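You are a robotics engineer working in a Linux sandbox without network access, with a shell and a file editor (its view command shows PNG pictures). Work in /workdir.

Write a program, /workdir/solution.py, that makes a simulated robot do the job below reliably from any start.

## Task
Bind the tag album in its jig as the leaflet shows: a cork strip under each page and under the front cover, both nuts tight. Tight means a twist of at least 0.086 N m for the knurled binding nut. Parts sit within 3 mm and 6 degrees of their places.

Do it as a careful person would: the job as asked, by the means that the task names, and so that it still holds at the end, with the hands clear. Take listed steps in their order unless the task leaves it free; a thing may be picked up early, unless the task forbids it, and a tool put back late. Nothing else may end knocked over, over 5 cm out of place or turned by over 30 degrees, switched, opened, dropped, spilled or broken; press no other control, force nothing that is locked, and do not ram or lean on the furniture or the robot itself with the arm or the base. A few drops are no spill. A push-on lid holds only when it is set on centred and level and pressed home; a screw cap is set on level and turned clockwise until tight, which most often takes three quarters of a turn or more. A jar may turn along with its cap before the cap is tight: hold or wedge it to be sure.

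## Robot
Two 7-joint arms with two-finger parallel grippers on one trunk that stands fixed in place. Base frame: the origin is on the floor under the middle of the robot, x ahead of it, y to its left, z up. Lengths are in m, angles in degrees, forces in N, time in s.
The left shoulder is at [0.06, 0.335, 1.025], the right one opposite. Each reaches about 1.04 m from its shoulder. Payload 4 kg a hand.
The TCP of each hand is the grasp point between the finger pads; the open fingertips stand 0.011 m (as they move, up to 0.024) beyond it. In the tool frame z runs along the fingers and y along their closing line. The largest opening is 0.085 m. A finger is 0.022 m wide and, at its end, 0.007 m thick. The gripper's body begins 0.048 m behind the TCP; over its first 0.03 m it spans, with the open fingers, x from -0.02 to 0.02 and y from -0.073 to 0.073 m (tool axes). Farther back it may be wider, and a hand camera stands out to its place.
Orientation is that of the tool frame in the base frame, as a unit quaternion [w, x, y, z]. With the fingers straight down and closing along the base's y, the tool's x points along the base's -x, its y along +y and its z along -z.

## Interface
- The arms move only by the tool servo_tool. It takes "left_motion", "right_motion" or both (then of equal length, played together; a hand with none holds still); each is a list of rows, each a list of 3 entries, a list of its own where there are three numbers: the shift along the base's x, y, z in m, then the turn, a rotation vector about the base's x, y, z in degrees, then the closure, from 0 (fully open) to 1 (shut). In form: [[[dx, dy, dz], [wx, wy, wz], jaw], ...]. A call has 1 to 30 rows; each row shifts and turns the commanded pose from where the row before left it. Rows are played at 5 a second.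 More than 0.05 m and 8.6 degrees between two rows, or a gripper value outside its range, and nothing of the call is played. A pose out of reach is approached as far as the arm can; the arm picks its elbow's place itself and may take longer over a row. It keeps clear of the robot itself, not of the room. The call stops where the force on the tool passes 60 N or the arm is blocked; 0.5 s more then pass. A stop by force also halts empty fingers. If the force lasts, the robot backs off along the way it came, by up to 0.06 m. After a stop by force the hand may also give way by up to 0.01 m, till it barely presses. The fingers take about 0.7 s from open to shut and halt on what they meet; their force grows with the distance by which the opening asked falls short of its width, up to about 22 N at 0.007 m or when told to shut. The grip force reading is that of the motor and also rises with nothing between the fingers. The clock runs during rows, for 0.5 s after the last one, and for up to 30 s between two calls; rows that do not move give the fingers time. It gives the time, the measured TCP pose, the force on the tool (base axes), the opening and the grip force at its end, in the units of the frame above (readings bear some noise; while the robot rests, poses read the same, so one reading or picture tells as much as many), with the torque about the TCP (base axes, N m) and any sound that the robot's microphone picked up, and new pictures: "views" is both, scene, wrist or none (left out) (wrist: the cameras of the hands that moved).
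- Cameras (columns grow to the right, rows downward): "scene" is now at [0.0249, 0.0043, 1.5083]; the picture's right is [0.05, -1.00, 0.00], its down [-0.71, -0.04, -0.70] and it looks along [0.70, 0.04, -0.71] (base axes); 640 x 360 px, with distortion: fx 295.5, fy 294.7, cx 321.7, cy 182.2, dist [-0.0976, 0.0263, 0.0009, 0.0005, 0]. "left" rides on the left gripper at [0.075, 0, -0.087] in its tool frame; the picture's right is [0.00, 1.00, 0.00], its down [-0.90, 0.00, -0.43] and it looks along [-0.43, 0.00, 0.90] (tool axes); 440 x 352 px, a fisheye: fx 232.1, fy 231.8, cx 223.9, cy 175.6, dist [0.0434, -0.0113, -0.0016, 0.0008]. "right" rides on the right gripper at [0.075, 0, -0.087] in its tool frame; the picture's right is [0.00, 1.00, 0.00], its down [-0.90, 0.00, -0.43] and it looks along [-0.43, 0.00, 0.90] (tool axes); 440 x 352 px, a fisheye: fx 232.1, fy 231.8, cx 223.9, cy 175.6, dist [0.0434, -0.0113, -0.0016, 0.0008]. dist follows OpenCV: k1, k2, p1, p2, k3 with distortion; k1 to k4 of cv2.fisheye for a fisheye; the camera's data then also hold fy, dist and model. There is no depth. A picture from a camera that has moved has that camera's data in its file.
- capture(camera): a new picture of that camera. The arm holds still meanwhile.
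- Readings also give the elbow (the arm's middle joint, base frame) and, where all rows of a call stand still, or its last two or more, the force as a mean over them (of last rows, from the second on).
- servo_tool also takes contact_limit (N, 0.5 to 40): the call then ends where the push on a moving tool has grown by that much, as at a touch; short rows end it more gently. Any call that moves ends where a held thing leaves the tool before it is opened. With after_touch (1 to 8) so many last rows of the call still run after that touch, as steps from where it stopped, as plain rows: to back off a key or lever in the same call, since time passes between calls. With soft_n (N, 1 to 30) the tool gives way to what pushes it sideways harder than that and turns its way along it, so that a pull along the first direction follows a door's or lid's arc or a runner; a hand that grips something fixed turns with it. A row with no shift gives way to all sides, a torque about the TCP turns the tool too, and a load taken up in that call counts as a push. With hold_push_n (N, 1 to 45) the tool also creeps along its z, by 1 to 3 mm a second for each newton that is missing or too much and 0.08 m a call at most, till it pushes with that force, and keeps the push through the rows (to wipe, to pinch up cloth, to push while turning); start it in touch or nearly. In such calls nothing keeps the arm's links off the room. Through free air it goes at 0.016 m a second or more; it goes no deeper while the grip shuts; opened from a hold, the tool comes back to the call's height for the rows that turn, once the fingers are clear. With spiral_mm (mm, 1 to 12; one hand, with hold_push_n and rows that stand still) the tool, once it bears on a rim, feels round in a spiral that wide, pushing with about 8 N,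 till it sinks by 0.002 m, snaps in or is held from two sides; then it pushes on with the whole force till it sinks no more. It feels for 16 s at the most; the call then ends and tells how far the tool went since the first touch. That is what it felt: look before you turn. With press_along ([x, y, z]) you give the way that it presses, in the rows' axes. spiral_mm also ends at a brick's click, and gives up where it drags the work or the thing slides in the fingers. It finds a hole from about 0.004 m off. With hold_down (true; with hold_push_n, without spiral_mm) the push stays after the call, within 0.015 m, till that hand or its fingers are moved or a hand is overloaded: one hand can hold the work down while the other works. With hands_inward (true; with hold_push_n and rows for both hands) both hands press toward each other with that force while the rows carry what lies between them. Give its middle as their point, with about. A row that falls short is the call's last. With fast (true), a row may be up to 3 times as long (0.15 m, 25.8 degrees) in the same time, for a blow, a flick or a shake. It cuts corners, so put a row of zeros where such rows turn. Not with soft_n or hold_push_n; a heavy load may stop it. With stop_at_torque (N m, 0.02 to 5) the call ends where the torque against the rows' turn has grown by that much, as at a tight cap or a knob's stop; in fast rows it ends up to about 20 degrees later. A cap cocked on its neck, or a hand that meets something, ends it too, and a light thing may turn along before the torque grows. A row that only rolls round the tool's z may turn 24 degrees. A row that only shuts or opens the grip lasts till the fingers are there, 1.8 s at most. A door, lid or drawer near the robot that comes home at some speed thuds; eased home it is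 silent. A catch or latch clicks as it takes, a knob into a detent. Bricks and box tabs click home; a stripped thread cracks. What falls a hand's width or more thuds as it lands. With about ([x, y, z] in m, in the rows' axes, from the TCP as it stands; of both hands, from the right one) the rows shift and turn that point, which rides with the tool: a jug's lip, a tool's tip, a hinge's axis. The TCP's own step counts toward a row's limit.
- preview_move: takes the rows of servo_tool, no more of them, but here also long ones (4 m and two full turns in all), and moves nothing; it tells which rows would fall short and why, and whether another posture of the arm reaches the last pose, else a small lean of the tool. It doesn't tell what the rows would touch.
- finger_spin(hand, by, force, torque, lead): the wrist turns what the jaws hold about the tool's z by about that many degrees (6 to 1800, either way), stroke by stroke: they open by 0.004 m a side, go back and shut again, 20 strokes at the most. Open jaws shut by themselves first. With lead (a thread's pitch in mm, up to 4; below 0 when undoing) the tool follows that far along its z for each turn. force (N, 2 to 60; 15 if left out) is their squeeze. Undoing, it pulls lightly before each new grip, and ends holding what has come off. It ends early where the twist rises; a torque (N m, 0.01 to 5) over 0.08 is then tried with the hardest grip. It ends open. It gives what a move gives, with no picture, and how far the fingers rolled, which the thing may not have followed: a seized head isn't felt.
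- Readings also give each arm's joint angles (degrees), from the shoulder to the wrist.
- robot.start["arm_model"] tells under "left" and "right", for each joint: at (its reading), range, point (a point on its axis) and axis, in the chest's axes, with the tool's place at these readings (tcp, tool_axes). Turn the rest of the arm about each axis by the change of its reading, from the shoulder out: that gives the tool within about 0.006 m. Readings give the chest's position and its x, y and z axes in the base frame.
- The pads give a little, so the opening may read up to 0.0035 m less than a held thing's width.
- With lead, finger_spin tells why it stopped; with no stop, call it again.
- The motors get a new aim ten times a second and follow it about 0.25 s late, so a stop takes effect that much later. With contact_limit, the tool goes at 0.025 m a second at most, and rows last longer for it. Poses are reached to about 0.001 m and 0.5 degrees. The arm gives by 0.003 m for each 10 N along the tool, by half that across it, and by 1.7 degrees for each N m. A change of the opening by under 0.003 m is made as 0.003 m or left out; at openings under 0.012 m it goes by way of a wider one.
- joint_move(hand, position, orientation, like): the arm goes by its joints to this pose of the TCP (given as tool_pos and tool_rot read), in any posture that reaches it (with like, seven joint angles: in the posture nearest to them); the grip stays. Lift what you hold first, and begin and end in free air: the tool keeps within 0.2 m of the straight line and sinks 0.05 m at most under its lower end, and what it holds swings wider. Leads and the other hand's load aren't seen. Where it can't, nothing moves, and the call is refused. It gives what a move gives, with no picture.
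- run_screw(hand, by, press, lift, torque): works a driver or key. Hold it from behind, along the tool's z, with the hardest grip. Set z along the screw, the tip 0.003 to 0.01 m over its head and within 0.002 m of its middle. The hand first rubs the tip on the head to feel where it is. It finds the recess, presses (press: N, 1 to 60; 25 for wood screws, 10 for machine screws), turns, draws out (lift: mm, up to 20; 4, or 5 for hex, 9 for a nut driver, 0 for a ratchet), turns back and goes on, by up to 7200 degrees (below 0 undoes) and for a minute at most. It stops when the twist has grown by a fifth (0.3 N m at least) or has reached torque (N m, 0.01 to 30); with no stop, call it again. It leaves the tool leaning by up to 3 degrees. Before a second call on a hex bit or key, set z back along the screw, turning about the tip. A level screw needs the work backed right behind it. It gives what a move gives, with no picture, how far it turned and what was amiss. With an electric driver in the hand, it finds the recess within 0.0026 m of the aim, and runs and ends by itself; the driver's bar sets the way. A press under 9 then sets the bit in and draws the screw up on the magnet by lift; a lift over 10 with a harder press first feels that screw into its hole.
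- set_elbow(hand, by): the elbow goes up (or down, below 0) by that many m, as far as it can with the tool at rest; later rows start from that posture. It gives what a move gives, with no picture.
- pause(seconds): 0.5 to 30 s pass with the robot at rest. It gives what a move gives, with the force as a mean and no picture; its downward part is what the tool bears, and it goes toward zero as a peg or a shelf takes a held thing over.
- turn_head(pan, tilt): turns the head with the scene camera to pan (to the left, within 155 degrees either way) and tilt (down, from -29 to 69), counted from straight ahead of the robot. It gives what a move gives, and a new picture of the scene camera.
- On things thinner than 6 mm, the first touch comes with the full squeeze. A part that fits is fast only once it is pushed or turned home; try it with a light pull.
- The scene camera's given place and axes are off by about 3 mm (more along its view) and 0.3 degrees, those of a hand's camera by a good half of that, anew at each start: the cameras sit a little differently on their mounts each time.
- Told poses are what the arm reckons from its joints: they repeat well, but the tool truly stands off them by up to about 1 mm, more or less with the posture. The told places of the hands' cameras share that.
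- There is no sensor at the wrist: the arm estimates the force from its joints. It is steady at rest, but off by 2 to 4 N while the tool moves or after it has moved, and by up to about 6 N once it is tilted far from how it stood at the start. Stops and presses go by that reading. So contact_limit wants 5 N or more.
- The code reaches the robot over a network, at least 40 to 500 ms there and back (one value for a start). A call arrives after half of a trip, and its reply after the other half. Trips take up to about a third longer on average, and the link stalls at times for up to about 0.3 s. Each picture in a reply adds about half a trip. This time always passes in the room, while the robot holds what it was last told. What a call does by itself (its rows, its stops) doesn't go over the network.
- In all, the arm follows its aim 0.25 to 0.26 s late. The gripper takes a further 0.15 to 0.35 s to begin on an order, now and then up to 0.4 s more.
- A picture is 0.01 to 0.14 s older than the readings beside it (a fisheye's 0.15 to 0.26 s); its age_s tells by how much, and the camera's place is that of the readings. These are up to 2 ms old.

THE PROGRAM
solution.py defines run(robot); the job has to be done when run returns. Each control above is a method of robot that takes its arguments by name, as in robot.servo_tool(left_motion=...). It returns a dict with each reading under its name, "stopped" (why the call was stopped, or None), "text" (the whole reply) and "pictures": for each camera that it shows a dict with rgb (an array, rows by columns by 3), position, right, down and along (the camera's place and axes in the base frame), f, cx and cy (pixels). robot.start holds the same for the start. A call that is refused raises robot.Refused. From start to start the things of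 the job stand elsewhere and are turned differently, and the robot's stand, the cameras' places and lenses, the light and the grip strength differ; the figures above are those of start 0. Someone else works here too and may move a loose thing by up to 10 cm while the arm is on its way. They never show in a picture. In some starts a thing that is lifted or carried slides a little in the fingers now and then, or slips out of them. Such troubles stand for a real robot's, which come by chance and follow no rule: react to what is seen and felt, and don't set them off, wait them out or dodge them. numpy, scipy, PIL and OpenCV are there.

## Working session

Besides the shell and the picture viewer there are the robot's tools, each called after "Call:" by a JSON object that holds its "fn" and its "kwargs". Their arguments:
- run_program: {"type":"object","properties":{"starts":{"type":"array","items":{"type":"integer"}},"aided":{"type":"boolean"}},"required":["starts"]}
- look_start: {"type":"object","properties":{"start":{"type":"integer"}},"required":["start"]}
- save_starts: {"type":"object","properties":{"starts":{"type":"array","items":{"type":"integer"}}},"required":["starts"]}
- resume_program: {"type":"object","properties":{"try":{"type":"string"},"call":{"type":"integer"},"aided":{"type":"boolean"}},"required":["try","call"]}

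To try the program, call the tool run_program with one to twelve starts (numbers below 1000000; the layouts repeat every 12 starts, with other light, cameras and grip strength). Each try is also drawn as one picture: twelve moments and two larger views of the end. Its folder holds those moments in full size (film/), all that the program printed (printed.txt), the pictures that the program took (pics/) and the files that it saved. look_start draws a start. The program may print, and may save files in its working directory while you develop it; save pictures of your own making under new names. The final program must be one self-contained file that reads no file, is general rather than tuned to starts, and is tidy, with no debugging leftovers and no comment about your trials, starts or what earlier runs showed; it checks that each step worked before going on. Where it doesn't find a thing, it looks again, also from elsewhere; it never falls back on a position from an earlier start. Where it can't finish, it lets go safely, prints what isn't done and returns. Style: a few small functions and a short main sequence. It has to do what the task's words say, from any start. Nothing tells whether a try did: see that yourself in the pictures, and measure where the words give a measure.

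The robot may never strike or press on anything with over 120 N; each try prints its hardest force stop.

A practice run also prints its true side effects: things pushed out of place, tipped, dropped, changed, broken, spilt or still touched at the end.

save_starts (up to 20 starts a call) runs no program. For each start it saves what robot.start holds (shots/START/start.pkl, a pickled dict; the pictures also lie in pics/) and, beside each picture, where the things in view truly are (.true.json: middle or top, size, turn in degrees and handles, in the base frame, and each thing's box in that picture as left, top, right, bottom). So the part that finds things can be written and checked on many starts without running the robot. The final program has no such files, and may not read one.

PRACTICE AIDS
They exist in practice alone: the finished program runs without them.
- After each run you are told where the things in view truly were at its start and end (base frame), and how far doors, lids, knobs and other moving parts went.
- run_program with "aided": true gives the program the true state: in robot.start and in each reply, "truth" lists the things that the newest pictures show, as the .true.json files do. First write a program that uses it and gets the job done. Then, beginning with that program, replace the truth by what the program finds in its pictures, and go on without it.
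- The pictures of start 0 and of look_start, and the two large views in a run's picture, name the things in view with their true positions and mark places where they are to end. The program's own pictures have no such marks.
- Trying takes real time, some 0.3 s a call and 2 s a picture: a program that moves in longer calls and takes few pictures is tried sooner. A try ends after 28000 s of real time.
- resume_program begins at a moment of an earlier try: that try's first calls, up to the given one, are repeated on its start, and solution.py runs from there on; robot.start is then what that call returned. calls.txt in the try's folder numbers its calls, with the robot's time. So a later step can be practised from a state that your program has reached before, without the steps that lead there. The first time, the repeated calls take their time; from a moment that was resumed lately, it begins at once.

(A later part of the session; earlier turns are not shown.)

```bash
cd /workdir && cat src/d_job.py; cat dev/build.sh dev/wrap.py dev/hooks.py
```

```text
# ---------------------------------------------------------------- handling

TORQUE = 0.15            # N m, well over the 0.086 that count as tight
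PITCH = 0.8              # mm
LYING = (5, 5, 5, 1, 2, 5)
SEATED = (3, 3, 3, 0.2, 0.2, 3)
HELD = (3, 1, 3, 1, 3, 1)
NUDGES = [(0, 0), (0, 0), (0, 0.6), (0, -0.6), (0.6, 0), (-0.6, 0), (0.5, 0.5), (-0.5, -0.5), (0.5, -0.5),
          (-0.5, 0.5), (0, 1.1), (0, -1.1), (1.1, 0), (-1.1, 0)]


def attempt(bench, step, *arguments, tries=4):
    """Do a step; after trouble clear the hands, look over the top afresh and begin it again."""
    for count in range(tries):
        try:
            if count:
                bench.survey(shift=0.04 * ((count - 1) % 2))
            return step(bench, *arguments)
        except Trouble as trouble:
            last = trouble
            print(f'{trouble}; trying again' if count < tries - 1 else trouble)
            let_go(bench)
    raise last


def let_go(bench):
    """Set down what a hand still holds and lift the hands off the work."""
    for arm in bench.arms:
        if arm.load is not None and abs(arm.gap - arm.load[0].width) < 4 * MM:
            shape, held, origin = arm.load
            arm.move(arm.within_reach(raised(arm.tool, max(0, CLEAR - (arm.tool @ held)[2, 3]))), step=0.005)
            set_down(arm, origin)
        arm.load = None
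        arm.grip(min(0.085, arm.gap + 0.012))
        arm.rise()


def calibrate(bench, arm):
    """Find where the camera truly sits on the hand, from the back cover as seen from two sides."""
    covers, tools = [], []
    for yaw in (90, 270) if arm.roll(arm.tool) < 180 else (270, 90):
        tool = arm.within_reach(hand(pose(*bench.jig[:2, 3], 0.1, arm.side * yaw)))
        arm.move(tool, gap=0.085)
        view = arm.look()
        found = locate(view, BACK, bench.jig[:2, 3], (0.02, 0.02), JIG_HEIGHT)
        if not found:
            raise Trouble('the back cover is not where it was')
        covers.append(best_fit(view, BACK, found, SEATED))
        tools.append(view.tool)
    system = np.vstack([np.c_[tool[:3, :3], -np.eye(3)[:, :2]] for tool in tools])
    misses = np.concatenate([[0, 0, JIG_HEIGHT] - cover[:3, 3] for cover in covers])
    solution = np.linalg.lstsq(system, misses, rcond=None)[0]
    arm.camera_offset = arm.camera_offset + solution[:3]
    bench.jig = pose(*solution[3:], 0, heading(covers[0]) + wrap(heading(covers[1]) - heading(covers[0])) / 2)


def get_ready(bench, arm):
    """Feel how high the top stands for this arm, and tune its camera."""
    spot = bench.free_spot([arm], pose(*bench.jig[:2, 3] + [-0.06, 0.11 * arm.side], 0, 180), 0.028)
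    bench.use(arm).move(arm.within_reach(hand(raised(spot, 0.09))), gap=0)
    arm.top += arm.touch(spot)
    arm.rise()
    calibrate(bench, arm)


def opening(shape):
    return shape.width + 0.014


def grip_pose(shape, frame, yaw, lean):
    """The tool pose that takes a part across its width, with the fingertips just off the ground."""
    depth = {STRIP: 0.5 * MM, NUT: 3 * MM}.get(shape, -2 * MM)
    depth = max(depth, MM - frame[2, 3]) + 0.011 * abs(np.sin(np.radians(lean)))
    return backed(hand(frame @ pose(z=depth, yaw=yaw), lean), fingertip(shape.width))


def choose_grip(bench, arm, shape, frame):
    """The turn and lean for taking a part: upright if it is in reach, with room for fingers and camera."""
    room = room_in(bench.ground(but=frame))
    fingers = [(x, y * (opening(shape) / 2 + 0.005), 0) for x in (-0.008, 0.008) for y in (-1, 1)]

    def cost(grip):
        tool = grip_pose(shape, frame, *grip)
        if not arm.reaches(raised(tool, 0.012), slack=0.006):
            return np.inf
        crowding = max(0, 0.012 - room_at(room, place(tool, fingers)).min()) if shape is NUT else 0
        at_leaflet = max(0, place(tool, [0.075, 0, -0.087])[0] - bench.home[0, 3] - 0.07)
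        return abs(grip[1]) + 500 * crowding + 30 * at_leaflet + abs(arm.roll(tool) - 180) / 300

    grips = [(yaw, lean) for yaw in range(0, 360, 15 if shape is NUT else 180) for lean in range(-36, 37, 3)]
    best = min(grips, key=cost)
    return best if cost(best) < np.inf else None


def close_in(bench, arm, shape, frame):
    """Bring the open hand over a loose part and follow it by eye; gives its pose and the tool's for the grip."""
    for _ in range(4):
        grip = choose_grip(bench, arm, shape, frame)
        if grip is None:
            break
        above = arm.within_reach(raised(grip_pose(shape, frame, *grip), 0.03))
        if apart(arm.tool, above) > 0.015 or abs(wrap(heading(above) - heading(arm.tool))) > 15:
            arm.rise()
            arm.move(arm.within_reach(raised(above, max(0, 0.09 - above[2, 3]))), gap=opening(shape))
        arm.move(above, gap=opening(shape))
        view = arm.look()
        found = locate(view, shape, frame[:2, 3], (0.02, 0.02), frame[2, 3])
        if not found:
            break
        seen = min(found, key=lambda other: apart(other, frame))
        z = min((0, REST_HEIGHT), key=lambda height: abs(height - seen[2, 3]))
        swing = wrap(heading(seen) - heading(frame), shape.period)
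        seen = pose(*seen[:2, 3], z if abs(z - seen[2, 3]) < 2.5 * MM else seen[2, 3], heading(frame) + swing)
        if apart(seen, frame) < 0.008 and abs(swing) < 8:
            return seen, grip_pose(shape, seen, *grip)
        frame = seen
    raise Trouble(f'the {shape.name} is not where it was')


def clasp(arm, shape, frame, tool):
    """Lower the open hand onto a part and shut it; gives the part's pose in the tool's frame."""
    arm.move(raised(tool, 0.012))
    if arm.feel(tool, step=0.004, force=8) and arm.tool[2, 3] > tool[2, 3] + 2 * MM:
        raise Trouble(f'the fingers met something beside the {shape.name}')
    arm.settle(tool)
    arm.grip(shape.width - 0.008)
    if abs(arm.gap - shape.width) > 3.5 * MM:
        raise Trouble(f'the fingers missed the {shape.name}')
    return np.linalg.inv(tool) @ raised(frame, tool[2, 3] - arm.tool[2, 3])


def pick(bench, arm, shape, frame):
    """Take a loose part and lift it clear of the posts."""
    bench.use(arm)
    origin, tool = close_in(bench, arm, shape, frame)
    arm.load = shape, clasp(arm, shape, origin, tool), origin
    bench.forget(frame)
    arm.move(raised(tool, 0.012), step=0.01)
    arm.move(arm.within_reach(raised(tool, CLEAR - origin[2, 3])), step=0.02)


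def set_down(arm, spot):
    shape, held, _ = arm.load
    tool = spot @ np.linalg.inv(held)
    arm.move(arm.within_reach(raised(tool, CLEAR - spot[2, 3])))
    arm.move(raised(tool, 0.008), step=0.02)
    arm.feel(raised(tool, 0.3 * MM))
    arm.load = None
    arm.grip(opening(shape))
    arm.move(arm.within_reach(raised(arm.tool, 0.03)))


def shift_part(bench, shape, frame, user):
    """Move a loose part off the jig's track, to where the arm that needs it can take it upright."""
    grips = {arm: choose_grip(bench, arm, shape, frame) for arm in (user, *bench.arms)}
    able = [arm for arm, grip in grips.items() if grip is not None]
    if not able:
        raise Trouble(f'the {shape.name} is out of reach')
    arm = min(able, key=lambda arm: abs(grips[arm][1]))
    spot = bench.free_spot([arm, user], level(frame, 0), shape.length / 2 + 0.02, bench.track())
    pick(bench, arm, shape, frame)
    set_down(arm, level(spot, 0) @ pose(yaw=heading(arm.load[2]) - heading(spot)))
    bench.loose.append((shape, spot))
    return spot


def fetch(bench, arm, shape):
    """Take the loose part of this shape that lies nearest to the arm."""
    frames = [frame for other, frame in bench.loose if other is shape]
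    if not frames:
        raise Trouble(f'no loose {shape.name} was found')
    frame = min(frames, key=lambda frame: np.linalg.norm(frame[:3, 3] - arm.shoulder))
    grip = choose_grip(bench, arm, shape, frame)
    if grip is None or abs(grip[1]) > (0 if shape is NUT else 6):
        frame = shift_part(bench, shape, frame, arm)
    pick(bench, arm, shape, frame)


# ---------------------------------------------------------------- the jig

def inward(arm, frame, lean=0.0):
    """The tool pose over a place on the jig with the camera turned toward the jig's other end."""
    return hand(frame @ pose(yaw=90 + 90 * arm.side), lean)


def see_pile(arm, tool):
    arm.move(arm.within_reach(raised(tool, CLEAR + 0.024)), gap=0.085)
    return arm.look()


def on_posts(bench, view, shape, z):
    """The pose of a page or strip if it lies on the posts at about this height, else None."""
    seat = bench.seat(shape, z)
    frame = best_fit(view, shape, around(seat), SEATED)
    if frame is None:
        frame = next(iter(locate(view, shape, seat[:2, 3], (0.012, 0.012), z)), None)
    if frame is not None and abs(frame[2, 3] - z) < 1.8 * MM and tilt(frame) < 1.5:
        return frame @ pose(yaw=180 * round((heading(seat) - heading(frame)) / 180) if shape is STRIP else 0)
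    return None


def follow_jig(bench, view):
    """Take the place of the posts from the parts that lie uppermost on them."""
    page = on_posts(bench, view, *bench.top_page)
    if page is None:
        raise Trouble('the jig is not where it was')
    bench.jig = level(page, 0)
    if bench.pile[-1][0] is STRIP:
        strip = on_posts(bench, view, *bench.pile[-1])
        if strip is not None:
            bench.jig = between(bench.jig, level(strip @ np.linalg.inv(bench.seat(STRIP, 0, np.eye(4))), 0), 3)[1]


def jig_grip(arm, jig):
    """The tool pose that takes the jig by the sides of its end, slanting in from the arm's side."""
    return backed(inward(arm, jig @ pose(x=-0.06 * arm.side, z=0.011), lean=37), fingertip(JIG_WIDTH))


def slide_jig(bench, goal):
    """Slide the jig over the top to a pose."""
    for _ in range(4):
        arm = min(bench.arms, key=lambda arm: max(arm.stretch(jig_grip(arm, end)) for end in (bench.jig, goal))
                  + 0.02 * (arm is bench.right))
        follow_jig(bench, see_pile(bench.use(arm), inward(arm, bench.jig)))
        if apart(bench.jig, goal) < 2 * MM and abs(wrap(heading(bench.jig) - heading(goal))) < 2:
            return
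        grip = jig_grip(arm, bench.jig)
        arm.move(arm.within_reach(raised(backed(grip, 0.06), 0.04)), gap=0.085)
        arm.move(backed(grip, 0.035), step=0.02)
        if arm.feel(grip, step=0.005, force=8) and apart(arm.tool, grip) > 3 * MM:
            raise Trouble('the fingers met something beside the jig')
        arm.grip(0)
        if abs(arm.gap - JIG_WIDTH) > 4 * MM:
            raise Trouble('the fingers missed the jig')
        arm.settle(jig_grip(arm, goal), step=0.008)
        arm.grip(0.085)
        arm.move(backed(arm.tool, 0.06), step=0.02)
        bench.jig = goal
    raise Trouble('the jig did not come to its place')


def draw_jig_near(bench):
    """Clear the way and draw the jig to where both hands can stand upright over its posts."""
    room = room_in(~bench.track())
    nuts = sorted((frame for shape, frame in bench.loose if shape is NUT), key=lambda frame: -frame[1, 3])
    for shape, frame in list(bench.loose):
        if room_at(room, place(frame, shape.edges[shape.rim, :3])).min() < 2 * MM:
            on_right = shape is STRIP or (shape is NUT and frame is nuts[-1])
            shift_part(bench, shape, frame, bench.arms[on_right])
    slide_jig(bench, bench.spot)


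# ---------------------------------------------------------------- pages and strips

def see_held(arm):
    """Measure anew how the held part sits in the fingers."""
    shape, held, origin = arm.load
    view = arm.look()
    frame = best_fit(view, shape, around(view.tool @ held), HELD)
    if frame is None:
        guesses = [view.tool @ held @ pose(x * MM, 0, z * MM) @ turn(y=pitch)
                   for x in range(-12, 13, 4) for z in (0, -4) for pitch in (0, -6, 6)]
        frame = best_fit(view, shape, guesses, HELD)
    if frame is None:
        raise Trouble(f'the {shape.name} is not seen in the fingers')
    arm.load = shape, np.linalg.inv(view.tool) @ frame, origin
    return frame


def thread_on(bench, arm, gates):
    """Lead the held part down the posts, past their tips and their shoulders, and let go."""
    shape = arm.load[0]
    seat = bench.seat(shape, bench.pile_top)
    holes = place(np.linalg.inv(seat), [bench.post(index, bench.pile_top)[:3, 3] for index in (0, 1)])
    if shape is STRIP and arm.roll(seat @ np.linalg.inv(arm.load[1])) > 180:
        seat = seat @ pose(yaw=180)

    def tool_at(z, nudge=(0, 0)):
        return level(seat, z) @ pose(*np.multiply(nudge, MM)) @ np.linalg.inv(arm.load[1])

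    arm.move(tool_at(gates[0] + 4 * MM))
    see_held(arm)
    for gate in gates:
        goal = max(gate - 4 * MM, bench.pile_top - 0.3 * MM)
        for nudge in NUDGES:
            arm.settle(tool_at(gate + 2 * MM, nudge))
            arm.feel(tool_at(goal, nudge), step=1.2 * MM, force=5)
            if place(see_held(arm), holes)[:, 2].max() < (gate + goal) / 2:
                break
        else:
            raise Trouble(f'the {shape.name} does not go down the posts')
    arm.feel(tool_at(bench.pile_top, nudge))
    arm.load = None
    arm.grip(shape.width + 0.012)
    arm.move(raised(arm.tool, 0.03))


def add_layer(bench, shape):
    """Put the next page or strip on the posts, and see that it lies down flat."""
    arm = bench.right if shape is STRIP else bench.left
    for _ in range(4):
        view = see_pile(bench.use(arm), hand(bench.seat(shape, 0)))
        if on_posts(bench, view, shape, bench.pile_top) is not None:
            bench.pile.append((shape, bench.pile_top))
            return
        follow_jig(bench, view)
        if apart(bench.jig, bench.spot) > 0.006 or abs(wrap(heading(bench.jig) - JIG_YAW)) > 8:
            draw_jig_near(bench)
            continue
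        fetch(bench, arm, shape)
        thread_on(bench, arm, (POST_TIP, POST_SHOULDER))
    raise Trouble(f'the {shape.name} does not lie on the pile')


# ---------------------------------------------------------------- nuts

def start_nut(bench, arm, index):
    """Set a nut level on the tip of a post, and keep hold of it."""
    fetch(bench, arm, NUT)
    held = arm.load[1]
    arm.move(inward(arm, bench.post(index, CLEAR + held[2, 3])))
    view = arm.look()
    follow_jig(bench, view)
    nut = best_fit(view, NUT, [view.tool @ held], (3, 1, 0.2, 0.1, 0.1, 1))
    if nut is None or apart(nut, view.tool) > 1.5 * MM:
        raise Trouble('the nut has shifted in the fingers')
    above = inward(arm, bench.post(index, POST_TIP + MM + held[2, 3]))
    arm.settle(above)
    arm.feel(raised(above, -0.008), step=MM, force=5)
    arm.load = None


def spin(arm, by):
    """Turn the nut between the fingers; tells whether it came tight."""
    stopped = arm.call('finger_spin', hand=arm.name, by=by, force=15, torque=TORQUE, lead=PITCH)
    arm.jaw = 1 - arm.gap / 0.085
    if stopped and 'torque' not in stopped:
        raise Trouble(f'the nut did not turn: {stopped}')
    return bool(stopped)


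def fasten(bench, index):
    """Screw a nut down its post until it is tight, and feel that it sits on the cover."""
    arm = bench.use(bench.arms[index])
    view = see_pile(arm, inward(arm, bench.post(index, 0)))
    follow_jig(bench, view)
    post = bench.post(index, bench.pile_top)
    height = bench.pile_top + 4 * MM + fingertip(NUT.width)
    if best_fit(view, NUT, [raised(post, z * MM) for z in (0, 3, 6)], (1, 1, 3, 0.1, 0.1, 1)) is None:
        start_nut(bench, arm, index)
        spin(arm, 720)
        arm.move(hand(level(arm.tool, height)))
    else:
        arm.move(inward(arm, level(post, height + 0.02)), gap=opening(NUT))
        arm.settle(inward(arm, level(post, height)))
    if not (spin(arm, 1800) or spin(arm, 720)) or not spin(arm, 180):
        raise Trouble('the nut does not come tight')
    arm.grip(opening(NUT))
    arm.move(raised(arm.tool, 0.02))
    if abs(arm.touch(level(arm.tool, bench.pile_top + NUT.height)) - bench.pile_top - NUT.height) > 1.5 * MM:
        raise Trouble('the nut does not sit on the cover')


# ---------------------------------------------------------------- the job

def prepare(bench):
    for arm in bench.arms[::-1]:
        arm.unfold()
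    bench.find_jig()
    bench.survey()


def run(robot):
    bench = Bench(robot)
    prepare(bench)
    for arm in bench.arms[::-1]:
        attempt(bench, get_ready, arm)
    bench.home = bench.jig
    bench.choose_spot()
    attempt(bench, draw_jig_near)
    for shape in (STRIP, GREEN, STRIP, PINK, STRIP, FRONT):
        attempt(bench, add_layer, shape)
    for index in (0, 1, 0):
        attempt(bench, fasten, index)
    attempt(bench, slide_jig, bench.home)
    for arm in bench.arms:
        arm.stand_aside()
#!/bin/bash
# build.sh [STOP_AT] [RESUME_RUN CALL]
cd /workdir
if [ "$1" = final ]; then cat src/[a-z]_*.py > solution.py; exit; fi
cat src/[a-z]_*.py > solution.py
echo "STOP_AT='$1'" >> solution.py
if [ -n "$2" ]; then echo "RESUME=('$2',$3)" >> solution.py; else echo "RESUME=None" >> solution.py; fi
cat dev/wrap.py >> solution.py
python3 -c "import solution"


# ================= development wrapper (not part of the final program)
import pickle, traceback, sys, os
_out = None
def T_(*a):
    print(*a, file=_out, flush=True)
def F_(f, ref=None):
    if f is None: return 'None'
    if ref is not None:
        d = np.linalg.inv(ref) @ f
        return '[%.2f %.2f %.2f | %.2f %.2f %.2f]' % (*(d[:3, 3] / MM), *rotation_vector(d))
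    return '[%.1f %.1f %.1f y%.2f t%.2f]' % (*(f[:3, 3] / MM), heading(f), tilt(f))
def _pack(r):
    r = dict(r)
    if r.get('pictures'):
        r['pictures'] = {c: {**p, 'rgb': cv2.imencode('.png', p['rgb'])[1].tobytes()} for c, p in r['pictures'].items()}
    return r
def _unpack(r):
    r = dict(r)
    if r.get('pictures'):
        r['pictures'] = {c: {**p, 'rgb': cv2.imdecode(np.frombuffer(p['rgb'], np.uint8), 1)} for c, p in r['pictures'].items()}
    return r
class Rec_:
    def __init__(s, robot, past=None):
        s.robot, s.past = robot, list(past or [])
        s.Refused = robot.Refused if robot else KeyError
        s.log = [s.past.pop(0)] if past else [('start', {}, _pack(robot.start))]
        s.start = _unpack(s.log[0][2]); s.clock = 0; s.truth = None
    def __getattr__(s, name):
        def f(**kw):
            if s.past:
                e = s.past.pop(0); assert e[0] == name, (len(s.log), e[0], name); r = _unpack(e[2])
            elif s.robot is None:
                raise SystemExit('replay ended')
            else:
                r = getattr(s.robot, name)(**kw); e = (name, kw, _pack(r))
            s.log.append(e); s.clock = r.get('clock', s.clock)
            if name == 'capture': s.truth = r.get('truth')
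            extra = [l for l in r.get('text', '').split('\n') if any(w in l for w in ('sound', 'heard', 'reach', 'rolled', 'stopped'))]
            if extra: T_('   #%d %s:' % (len(s.log) - 1, name), ' / '.join(l[:110] for l in extra))
            return r
        return f
_rec = None
def _hook(owner, name, show):
    old = owner[name] if isinstance(owner, dict) else getattr(owner, name)
    def new(*a, **k):
        r = old(*a, **k)
        T_('#%d %.0fs %s' % (len(_rec.log) - 1, _rec.clock, name), show(r, *a, **k))
        return r
    if isinstance(owner, dict): owner[name] = new
    else: setattr(owner, name, new)
def _true(shape, f):
    key = {'back cover': 'back', 'green page': 'green', 'pink page': 'pink', 'front cover': 'front', 'cork strip': 'cork', 'nut': 'nut'}[shape.name]
    ts = [t for t in (_rec.truth or []) if key in t['name'] and 'yaw' in t]
    if not ts or f is None: return ''
    t = min(ts, key=lambda t: np.linalg.norm(np.array(t['centre']) - f[:3, 3] - [0, 0, .8]))
    return 'true %d %d %d y%d t%d' % (*np.round(np.array([*t['centre'][:2], t['foot_top_z'][0] - .8]) / MM), t['yaw'], t['tilt'])
_G = globals(); _share = [0]; _fit = fit
def fit(*a, **k):
    r = _fit(*a, **k); _share[0] = max(_share[0], r[1]); return r
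_bf = best_fit
def best_fit(*a, **k):
    _share[0] = 0; return _bf(*a, **k)
exec(open('/workdir/dev/hooks.py').read())
_run = run
def run(robot, past=None):
    global _rec, _out
    _out = open('trace.txt', 'w') if robot else sys.stdout
    if robot and RESUME: past = pickle.load(open('/workdir/' + RESUME[0] + '/log.pkl', 'rb'))[:RESUME[1] + 1]
    _rec = Rec_(robot, past)
    try:
        _run(_rec)
    except Stop_:
        print('stopped for development')
    except Exception:
        traceback.print_exc(file=_out); print('EXCEPTION', traceback.format_exc()[-300:])
    finally:
        if robot: pickle.dump(_rec.log, open('log.pkl', 'wb'))
class Stop_(BaseException): pass
if STOP_AT:
    def _stop(*a, **k): raise Stop_()
    _G[STOP_AT] = _stop
_hook(Bench, 'survey', lambda r, b, **k: 'jig ' + F_(b.jig) + ' ' + ' '.join(s.name[:3] + F_(f) for s, f in b.loose))
_hook(Bench, 'choose_spot', lambda r, b: F_(b.spot))
_hook(Arm, 'touch', lambda r, a, s: '%s %.2f at %s' % (a.name, r / MM, F_(s)))
_hook(Arm, 'feel', lambda r, a, g, **k: '%s %s off %s F %s' % (a.name, r, F_(a.tool, g), a.reading[a.name + '_ft_force']))
_hook(Arm, 'settle', lambda r, a, g, **k: '%s off %s' % (a.name, F_(a.tool, g)))
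_hook(_G, 'calibrate', lambda r, b, a: '%s top %.4f offset %s jig %s %s' % (a.name, a.top, np.round(a.camera_offset / MM, 2), F_(b.jig), _true(BACK, b.jig)))
_hook(_G, 'close_in', lambda r, b, a, s, f: '%s %s %s tool %s' % (s.name, F_(r[0]), _true(s, r[0]), F_(r[1])))
_hook(_G, 'clasp', lambda r, a, s, f, t: 'gap %.4f' % a.gap)
_hook(_G, 'on_posts', lambda r, b, v, s, z: '%s q%.2f %s %s' % (s.name, _share[0], F_(r), _true(s, r)))
_hook(_G, 'see_held', lambda r, a: 'q%.2f %s hand %s %s' % (_share[0], F_(r), F_(a.load[1] @ np.diag([-1., 1, -1, 1]) @ pose(yaw=180 * (a.load[1][1, 1] < 0)), np.eye(4)), _true(a.load[0], r)))
_hook(_G, 'let_go', lambda r, b: '')
_hook(_G, 'set_down', lambda r, a, s: F_(s))
_hook(_G, 'spin', lambda r, a, by: '%s %s tool %s' % (by, r, F_(a.tool)))
_T0 = Trouble.__init__
def _T1(s, *a): _T0(s, *a); T_('#%d %.0fs TROUBLE' % (len(_rec.log) - 1, _rec.clock), *a)
Trouble.__init__ = _T1
```

```bash
cd /workdir && ls runs; sed -n 1,400p runs/011_start8/trace.txt | cut -c1-170 | grep -v "settle" | sed -n 1,200p
```

```text
002_start1
003_start0
004_start0
005_start0
005_start1
005_start10
005_start11
005_start2
005_start3
005_start4
005_start5
005_start6
005_start7
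005_start8
005_start9
006_start8
007_start8
008_start8
009_start8
010_start1
010_start2
010_start5
010_start8
011_start8
#19 28s survey jig [777.4 9.2 0.0 y-91.01 t0.00] nut[668.7 -54.0 0.0 y0.00 t0.00] nut[666.0 -0.9 -0.0 y0.00 t0.00] fro[744.3 233.1 9.2 y-179.86 t0.11] pin[744.9 148.2 8.5
   #23 servo_tool: stopped in row 18 (right hand): the force on the tool changed by as much as was asked; the commanded pose now 
#23 44s feel right True off [0.50 0.60 -8.98 | 0.23 -0.11 0.23] F [-1.4, -0.4, 0.4]
   #25 servo_tool: stopped in row 9 (right hand): the force on the tool changed by as much as was asked; the commanded pose now l
#25 47s feel right True off [0.40 0.30 -8.98 | 0.23 -0.11 0.23] F [-0.9, -1.3, 1.9]
#27 48s touch right -2.32 at [718.0 -100.0 0.0 y180.00 t0.00]
#34 60s calibrate right top 0.8017 offset [ 2.57  1.03 -4.62] jig [776.0 12.1 0.0 y-90.18 t0.00] true 775 10 17 y-90 t0
   #39 servo_tool: stopped in row 16 (left hand): the force on the tool changed by as much as was asked; the commanded pose now l
#39 71s feel left True off [0.20 0.40 -8.78 | 0.11 0.11 -0.23] F [-0.2, 1.2, 2.0]
   #41 servo_tool: stopped in row 7 (left hand): the force on the tool changed by as much as was asked; the commanded pose now li
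#41 74s feel left True off [0.30 0.40 -8.48 | 0.11 0.11 -0.23] F [0.4, 1.0, 2.0]
#43 76s touch left -2.82 at [710.0 82.0 0.0 y180.00 t0.00]
#50 87s calibrate left top 0.8012 offset [-1.65 -0.45  2.21] jig [776.2 8.7 0.0 y-90.17 t0.00] true 775 10 17 y-90 t0
#50 87s choose_spot [662.2 -7.3 0.0 y-90.00 t0.00]
#55 96s close_in nut [667.3 -53.0 0.0 y0.00 t0.00] true 667 -53 0 y-16 t0 tool [667.3 -53.0 26.4 y-150.00 t0.00]
#57 99s feel right False off [0.79 -0.95 -0.27 | -0.22 -0.06 0.34] F [0.4, 0.0, 3.6]
#62 104s clasp gap 0.0192
#67 110s feel right False off [0.09 0.05 0.40 | 0.08 0.14 -0.27] F [-0.3, -0.6, 3.1]
#69 112s set_down [668.0 -122.0 0.0 y0.00 t0.00]
#75 119s close_in nut [664.9 -0.7 0.0 y0.00 t0.00] true 664 -1 0 y61 t0 tool [664.9 -0.7 26.4 y150.00 t0.00]
#77 121s feel left False off [-0.76 0.33 1.23 | 0.14 0.08 -0.09] F [-0.5, 1.0, 2.9]
#80 124s clasp gap 0.0200
#85 130s feel left False off [0.15 0.26 -0.40 | 0.11 -0.03 0.13] F [0.5, 2.1, 0.7]
#87 132s set_down [656.0 108.0 0.0 y0.00 t0.00]
#91 136s on_posts back cover q0.84 [775.8 8.6 18.1 y-90.19 t0.07] true 775 10 17 y-90 t0
#94 141s feel left False off [-0.41 0.02 -0.15 | -0.22 0.20 0.08] F [-0.2, -0.6, 1.3]
#105 156s on_posts back cover q0.98 [663.1 -7.2 17.7 y-90.19 t0.00] true 662 -6 17 y-90 t0
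#110 165s on_posts cork strip q0.82 None 
#110 165s on_posts back cover q0.99 [663.2 -3.6 18.4 y-90.15 t0.01] true 662 -6 17 y-90 t0
#115 170s close_in cork strip [715.8 -170.8 10.0 y37.63 t0.00] true 715 -172 10 y38 t0 tool [715.8 -170.8 34.2 y-142.37 t0.00]
#117 172s feel right False off [-0.06 -0.68 1.36 | 0.11 0.04 -0.07] F [-2.9, -1.0, 0.3]
#121 177s clasp gap 0.0152
#126 182s see_held q0.94 [685.1 -13.8 55.9 y89.62 t0.37] hand [-0.24 1.45 24.32 | 0.09 0.29 -0.02] true 684 -16 56 y90 t1
#131 187s feel right False off [0.51 0.15 -0.38 | 0.33 -0.11 0.15] F [-1.1, -1.6, 1.2]
#133 188s see_held q0.97 [683.3 -13.2 48.7 y89.46 t0.38] hand [-0.27 1.53 24.17 | 0.08 0.21 0.22] true 682 -15 48 y90 t1
#138 193s feel right False off [-0.47 0.24 0.87 | -0.16 -0.20 -0.10] F [-1.0, 0.0, 1.6]
#140 194s see_held q0.82 [683.4 -14.0 38.4 y90.07 t0.15] hand [-0.12 1.47 23.46 | 0.10 0.46 0.09] true 682 -16 38 y90 t1
#141 197s feel right False off [-0.53 0.09 -1.04 | -0.06 0.30 -0.22] F [0.2, -1.3, 3.1]
#147 202s on_posts cork strip q0.94 [683.0 -13.6 20.0 y-90.40 t0.00] true 682 -16 20 y90 t0
#152 211s on_posts green page q0.93 None 
#152 211s on_posts back cover q0.98 [661.7 -5.0 17.9 y-90.19 t0.04] true 662 -6 17 y-90 t0
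#152 211s on_posts cork strip q0.91 [681.7 -15.6 19.5 y-90.60 t0.01] true 682 -16 20 y90 t0
#157 218s close_in green page [742.3 318.1 10.0 y-179.85 t0.00] true 741 318 10 y-180 t0 tool [742.3 318.1 27.3 y-179.85 t0.00]
#159 220s feel left False off [-1.00 0.46 1.36 | 0.34 -0.11 -0.31] F [-1.2, 1.0, -1.6]
#164 225s clasp gap 0.0560
#169 231s see_held q0.90 [661.9 -5.6 55.4 y-90.42 t0.26] hand [-0.60 -0.26 16.97 | 0.01 -0.17 -0.23] true 662 -6 55 y-90 t0
#174 236s feel left False off [-0.54 0.63 0.77 | -0.16 -0.01 0.03] F [-0.1, 0.7, 0.4]
#176 237s see_held q0.91 [662.1 -6.0 48.1 y-90.48 t0.51] hand [-0.71 -0.11 16.89 | -0.23 -0.27 -0.17] true 662 -6 48 y-90 t0
#181 242s feel left False off [0.28 -0.10 -0.51 | 0.09 -0.27 0.08] F [1.1, 1.4, 0.6]
#183 243s see_held q0.87 [661.7 -4.8 38.5 y-90.55 t0.37] hand [-0.70 -0.13 17.16 | -0.54 -0.46 -0.10] true 662 -5 38 y-90 t0
#184 245s feel left False off [0.05 -0.52 -1.04 | -0.30 0.11 -0.33] F [-1.1, 1.3, 1.7]
#190 250s on_posts green page q0.98 [661.3 -5.0 25.9 y-89.98 t0.02] true 662 -5 25 y-90 t0
#195 258s on_posts cork strip q0.70 None 
#195 258s on_posts green page q0.98 [662.5 -2.9 26.2 y-89.93 t0.02] true 662 -5 25 y-90 t0
#200 263s close_in cork strip [743.2 -206.0 10.0 y37.68 t0.00] true 742 -207 10 y38 t0 tool [743.2 -206.0 34.2 y-142.32 t0.00]
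#202 265s feel right False off [0.40 -0.61 0.36 | 0.07 -0.22 0.23] F [-1.7, -2.4, -0.3]
#207 270s clasp gap 0.0148
#212 275s see_held q0.81 [683.6 -12.9 56.5 y88.41 t1.28] hand [0.37 0.87 24.05 | 0.10 1.12 1.43] true 683 -15 56 y90 t1
   #217 servo_tool: stopped in row 6 (right hand): the force on the tool changed by as much as was asked; the commanded pose now l
#217 280s feel right True off [-0.03 -0.59 -2.95 | 0.02 -0.10 0.20] F [-1.1, -1.1, 0.6]
#219 281s see_held q0.79 [682.0 -12.8 51.5 y90.04 t0.24] hand [0.47 0.74 23.58 | 0.12 1.42 1.66] true 682 -15 50 y92 t1
#224 286s feel right False off [-0.11 0.59 -3.71 | -0.29 0.04 -0.05] F [-1.6, -0.5, 5.6]
#226 287s see_held q0.81 [683.1 -12.5 52.5 y90.24 t0.45] hand [0.80 0.52 22.80 | 0.13 1.73 1.55] true 683 -15 50 y92 t1
#231 292s feel right False off [-0.08 0.06 0.31 | -0.18 -0.22 0.49] F [-2.0, -0.3, 1.3]
#233 293s see_held q0.79 [682.5 -12.9 47.9 y90.02 t0.25] hand [0.96 0.99 22.70 | 0.21 2.17 1.12] true 682 -15 45 y91 t2
#238 298s feel right False off [0.22 -0.13 0.11 | -0.12 0.22 -0.03] F [-0.1, -2.2, 0.3]
#240 299s see_held q0.80 [682.8 -12.9 37.7 y90.80 t0.73] hand [0.66 1.35 23.55 | 0.19 1.22 0.34] true 682 -15 36 y91 t2
#241 301s feel right False off [-0.07 -0.17 -1.45 | 0.27 0.01 -0.24] F [-0.1, -1.8, 4.0]
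#247 306s on_posts cork strip q0.93 [682.3 -12.8 28.2 y-89.65 t0.01] true 681 -15 28 y90 t0
#252 314s on_posts pink page q0.92 None 
#252 314s on_posts green page q0.92 [661.3 -4.9 25.9 y-89.63 t0.02] true 661 -5 25 y-89 t0
#252 314s on_posts cork strip q0.98 [681.2 -14.7 28.3 y-89.71 t0.03] true 681 -15 28 y90 t0
#257 320s close_in pink page [743.5 147.9 10.0 y-179.81 t0.00] true 742 148 10 y-180 t0 tool [743.5 147.9 27.3 y-179.81 t0.00]
#259 323s feel left False off [0.04 0.63 -0.34 | 0.11 0.00 0.19] F [1.4, -0.1, 1.0]
#262 327s clasp gap 0.0560
#267 333s see_held q0.90 [661.5 -5.5 55.8 y-89.97 t0.30] hand [-0.56 -0.25 17.34 | -0.13 -0.07 0.30] true 662 -6 55 y-90 t0
#272 338s feel left False off [-0.06 0.10 0.74 | 0.28 0.33 -0.18] F [1.8, 1.3, -0.3]
#274 339s see_held q0.85 [661.0 -4.7 47.5 y-89.51 t0.29] hand [-0.53 -0.56 17.49 | -0.27 -0.14 0.32] true 661 -5 47 y-89 t1
#279 344s feel left False off [0.09 -0.25 0.49 | 0.13 0.26 0.33] F [0.4, 0.2, 1.5]
#281 345s see_held q0.91 [661.6 -4.6 38.6 y-89.98 t0.22] hand [-0.56 0.03 17.06 | -0.56 -0.25 0.30] true 662 -5 38 y-90 t0
#282 346s feel left False off [-0.11 0.64 -0.85 | -0.32 -0.00 -0.18] F [0.4, 1.3, 2.6]
#288 351s on_posts pink page q0.97 [661.3 -4.9 33.8 y-89.39 t0.03] true 662 -5 33 y-89 t0
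#293 361s on_posts cork strip q0.75 None 
#293 361s on_posts pink page q0.98 [662.5 -3.2 34.2 y-89.29 t0.06] true 662 -5 33 y-89 t0
#298 366s close_in cork strip [771.1 -241.8 10.0 y37.75 t0.00] true 770 -243 10 y38 t0 tool [771.1 -241.8 34.2 y-142.25 t0.00]
#300 369s feel right False off [-0.48 0.77 -0.34 | 0.15 -0.07 -0.06] F [-2.3, 0.2, 1.1]
#305 374s clasp gap 0.0148
#310 379s see_held q0.79 [683.6 -13.3 56.7 y89.63 t1.04] hand [-0.21 0.88 23.57 | 0.11 0.80 1.35] true 683 -15 56 y91 t1
   #315 servo_tool: stopped in row 6 (right hand): the force on the tool changed by as much as was asked; the commanded pose now l
#315 384s feel right True off [-0.60 -0.26 -3.83 | -0.20 -0.18 -0.21] F [0.3, -0.3, 2.6]
#317 385s see_held q0.85 [683.0 -13.3 51.7 y91.30 t0.28] hand [0.08 1.37 23.76 | 0.16 0.74 0.97] true 682 -15 51 y92 t1
   #322 servo_tool: stopped in row 6 (right hand): the force on the tool changed by as much as was asked; the commanded pose now l
#322 390s feel right True off [0.42 0.37 -2.85 | 0.17 -0.07 0.06] F [-1.7, -1.0, -0.7]
#324 391s see_held q0.94 [683.1 -12.9 50.8 y91.40 t0.20] hand [-0.34 1.62 23.92 | 0.18 0.73 0.22] true 682 -15 50 y92 t1
   #326 servo_tool: stopped in row 5 (right hand): the force on the tool changed by as much as was asked; the commanded pose now l
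#326 394s feel right True off [-0.41 0.52 -3.58 | -0.15 0.24 -0.20] F [-0.6, -2.1, 1.2]
#328 395s see_held q0.97 [682.2 -13.0 52.2 y90.94 t0.49] hand [-0.07 1.60 23.50 | 0.13 0.97 0.04] true 681 -15 52 y91 t1
#333 400s feel right False off [-0.09 -0.33 0.39 | 0.30 0.00 -0.39] F [-1.2, -1.5, 1.3]
#335 401s see_held q0.91 [683.0 -13.0 48.0 y90.94 t0.25] hand [0.03 1.70 23.32 | 0.12 1.18 0.19] true 682 -15 47 y91 t1
   #340 servo_tool: stopped in row 5 (right hand): the force on the tool changed by as much as was asked; the commanded pose now l
#340 406s feel right True off [0.11 0.18 -5.59 | -0.11 -0.04 -0.23] F [-1.8, -2.1, 1.4]
#342 407s see_held q0.89 [682.7 -13.8 43.5 y90.79 t0.44] hand [-0.94 1.61 23.93 | 0.09 1.64 0.35] true 682 -15 43 y91 t1
   #347 servo_tool: stopped in row 6 (right hand): the force on the tool changed by as much as was asked; the commanded pose now l
#347 412s feel right True off [-0.20 -0.00 -5.90 | -0.30 0.09 -0.07] F [-0.1, -3.4, 0.0]
#349 413s see_held q0.84 [682.9 -13.3 44.3 y90.92 t0.32] hand [-1.28 1.77 24.09 | 0.08 1.46 0.22] true 682 -14 43 y91 t2
   #352 servo_tool: stopped in row 6 (right hand): the force on the tool changed by as much as was asked; the commanded pose now l
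#352 416s feel right True off [-0.25 0.45 -5.45 | -0.16 0.09 -0.20] F [0.8, -3.6, -0.3]
#354 418s see_held q0.83 [682.0 -12.0 44.9 y90.69 t0.32] hand [-0.24 1.59 23.25 | 0.05 1.13 0.29] true 681 -14 44 y91 t1
#359 424s feel right False off [0.28 -0.26 -0.36 | 0.05 -0.17 -0.14] F [0.2, 0.3, -0.6]
#361 425s see_held q0.81 [682.9 -12.9 39.4 y90.81 t0.53] hand [-0.43 1.61 22.81 | 0.08 1.82 0.33] true 682 -14 38 y91 t1
#362 426s feel right False off [0.16 -0.22 -2.22 | 0.09 0.36 -0.10] F [-1.1, -2.5, 2.0]
#368 432s on_posts cork strip q0.88 [683.0 -12.4 36.1 y-89.04 t0.01] true 682 -14 36 y91 t1
#373 440s on_posts front cover q0.79 None 
#373 440s on_posts pink page q0.93 [661.9 -4.7 34.0 y-88.97 t0.03] true 662 -5 33 y-89 t1
#373 440s on_posts cork strip q0.91 [681.7 -14.3 36.4 y-89.21 t0.01] true 682 -14 36 y91 t1
#378 447s close_in front cover [742.9 232.8 10.0 y-179.76 t0.00] true 742 233 10 y-180 t0 tool [742.9 232.8 27.3 y-179.76 t0.00]
#380 449s feel left False off [0.25 0.29 0.76 | -0.23 -0.12 -0.11] F [1.3, 0.1, 0.5]
#385 454s clasp gap 0.0560
#390 460s see_held q0.93 [660.8 -5.9 57.6 y-89.10 t0.42] hand [0.10 -0.44 17.05 | 0.66 -0.02 0.24] true 661 -6 57 y-89 t0
#395 465s feel left False off [-0.68 -0.55 -0.06 | -0.07 0.22 0.18] F [0.6, 0.7, -0.7]
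#397 466s see_held q0.92 [661.7 -5.2 48.7 y-89.14 t0.08] hand [0.08 -0.12 16.82 | 0.67 -0.19 0.11] true 662 -5 48 y-89 t1
#402 470s feel left False off [-0.54 -0.21 -1.49 | -0.06 -0.11 0.21] F [0.6, 0.5, 2.8]
#404 472s see_held q0.89 [661.7 -5.4 42.0 y-89.30 t0.06] hand [0.05 0.05 17.00 | 0.78 -0.12 0.12] true 662 -6 41 y-89 t1
#409 476s feel left False off [-0.49 0.00 -2.21 | -0.04 0.37 -0.27] F [2.0, 0.9, 3.3]
#411 478s see_held q0.90 [661.4 -5.2 43.1 y-88.85 t0.37] hand [-0.09 -0.22 16.84 | 0.99 -0.15 0.15] true 662 -5 42 y-89 t1
   #416 servo_tool: stopped in row 3 (left hand): the force on the tool changed by as much as was asked; the commanded pose now li
#416 483s feel left True off [-0.14 0.23 -3.06 | 0.34 0.17 -0.07] F [0.6, 1.6, 1.4]
#418 484s see_held q0.91 [662.6 -4.5 43.5 y-89.10 t0.36] hand [0.10 0.04 17.06 | 0.96 -0.13 0.24] true 663 -5 43 y-89 t1
   #423 servo_tool: stopped in row 4 (left hand): the force on the tool changed by as much as was asked; the commanded pose now li
#423 490s feel left True off [-0.23 0.26 -2.14 | -0.18 0.50 0.02] F [1.2, 2.7, 2.8]
#425 491s see_held q0.90 [661.3 -4.6 43.5 y-89.19 t0.36] hand [-0.10 -0.12 16.81 | 0.99 -0.31 0.16] true 661 -5 42 y-89 t1
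#430 496s feel left False off [0.21 0.20 -1.49 | 0.26 -0.23 0.18] F [0.8, 1.0, 1.6]
#432 497s see_held q0.88 [661.8 -4.9 42.1 y-89.23 t0.32] hand [0.05 -0.18 16.80 | 0.97 -0.29 0.12] true 662 -5 41 y-89 t1
#437 502s feel left False off [-0.14 0.16 -2.50 | -0.49 -0.30 -0.11] F [0.4, -1.1, 3.4]
#439 503s see_held q0.91 [662.0 -4.2 43.1 y-89.02 t0.60] hand [0.19 -0.06 16.87 | 0.88 -0.15 0.15] true 662 -5 42 y-89 t1
#444 508s feel left False off [0.56 -0.37 -1.34 | 0.15 -0.24 0.09] F [-1.1, -0.9, 2.0]
#446 509s see_held q0.91 [661.9 -4.7 42.2 y-89.16 t0.25] hand [0.04 0.12 16.68 | 0.87 -0.12 0.13] true 662 -5 41 y-89 t1
#451 513s feel left False off [0.01 0.13 -2.62 | -0.35 -0.38 0.06] F [2.0, -1.2, 2.0]
#453 514s see_held q0.91 [661.2 -4.1 43.2 y-89.28 t0.50] hand [0.06 -0.00 16.92 | 0.88 -0.10 0.16] true 661 -5 42 y-89 t1
#458 519s feel left False off [0.12 0.20 -2.58 | -0.09 -0.11 -0.06] F [0.2, 0.3, 1.6]
#460 520s see_held q0.90 [661.2 -5.4 43.4 y-89.00 t0.20] hand [-0.27 -0.22 16.85 | 0.87 -0.17 0.13] true 661 -5 42 y-89 t1
#465 524s feel left False off [0.30 -0.20 -2.55 | -0.02 -0.09 -0.09] F [-0.1, -2.2, 3.2]
#467 526s see_held q0.91 [662.1 -3.5 43.5 y-89.01 t0.11] hand [0.13 -0.07 16.60 | 0.87 -0.18 0.15] true 662 -4 42 y-89 t1
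#472 530s feel left False off [-0.21 0.02 -2.70 | -0.18 -0.27 -0.08] F [-0.4, 0.6, 2.3]
#474 531s see_held q0.91 [663.0 -4.9 43.3 y-89.12 t0.33] hand [0.08 0.10 16.69 | 0.80 -0.12 0.25] true 663 -5 42 y-89 t1
#479 536s feel left False off [-0.14 0.37 -2.41 | -0.18 0.52 -0.13] F [2.8, 1.3, 2.9]
#481 537s see_held q0.90 [660.9 -4.6 43.0 y-88.93 t0.44] hand [0.23 -0.02 16.85 | 0.76 -0.25 0.22] true 661 -5 41 y-89 t1
#486 542s feel left False off [-0.48 0.81 -2.74 | -0.21 -0.42 0.16] F [-0.1, 1.9, 2.1]
#488 543s see_held q0.89 [662.6 -6.5 43.2 y-89.35 t0.59] hand [0.09 0.02 17.05 | 0.51 -0.19 0.32] true 662 -7 42 y-89 t1
#493 547s feel left False off [-0.04 0.41 -2.35 | -0.14 -0.20 -0.23] F [-1.1, -0.1, 3.8]
#495 548s see_held q0.89 [661.9 -3.8 43.4 y-88.79 t0.11] hand [-0.14 -0.27 16.74 | 0.58 -0.07 0.25] true 662 -4 43 y-89 t1
#495 548s TROUBLE the front cover does not go down the posts
   #497 servo_tool: heard: thud, thud
#498 554s TROUBLE the left hand did not arrive: out of reach
Traceback (most recent call last):
  File "solution.py", line 660, in attempt
    return step(bench, *arguments)
  File "solution.py", line 953, in add_layer
    thread_on(bench, arm, (POST_TIP, POST_SHOULDER))
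    ~~~~~~~~~^^^^^^^^^^^^^^^^^^^^^^^^^^^^^^^^^^^^^^^
  File "solution.py", line 933, in thread_on
    raise Trouble(f'the {shape.name} does not go down the posts')
<run_path>.Trouble: the front cover does not go down the posts

During handling of the above exception, another exception occurred:

Traceback (most recent call last):
  File "solution.py", line 1104, in run
    _run(_rec)
    ~~~~^^^^^^
  File "solution.py", line 1024, in run
    attempt(bench, add_layer, shape)
    ~~~~~~~^^^^^^^^^^^^^^^^^^^^^^^^^
  File "solution.py", line 664, in attempt
    let_go(bench)
    ~~~~~~^^^^^^^
  File "solution.py", line 1079, in new
    r = old(*a, **k)
  File "solution.py", line 674, in let_go
    set_down(arm, origin)
    ~~~~~~~~^^^^^^^^^^^^^
  File "solution.py", line 1079, in new
    r = old(*a, **k)
  File "solution.py", line 788, in set_down
    arm.move(raised(tool, 0.008), step=0.02)
    ~~~~~~~~^^^^^^^^^^^^^^^^^^^^^^^^^^^^^^^^
  File "solution.py", line 417, in move
    raise Trouble(f'the {self.name} hand did not arrive: {stopped or "out of reach"}')
<run_path>.Trouble: the left hand did not arrive: out of reach
```

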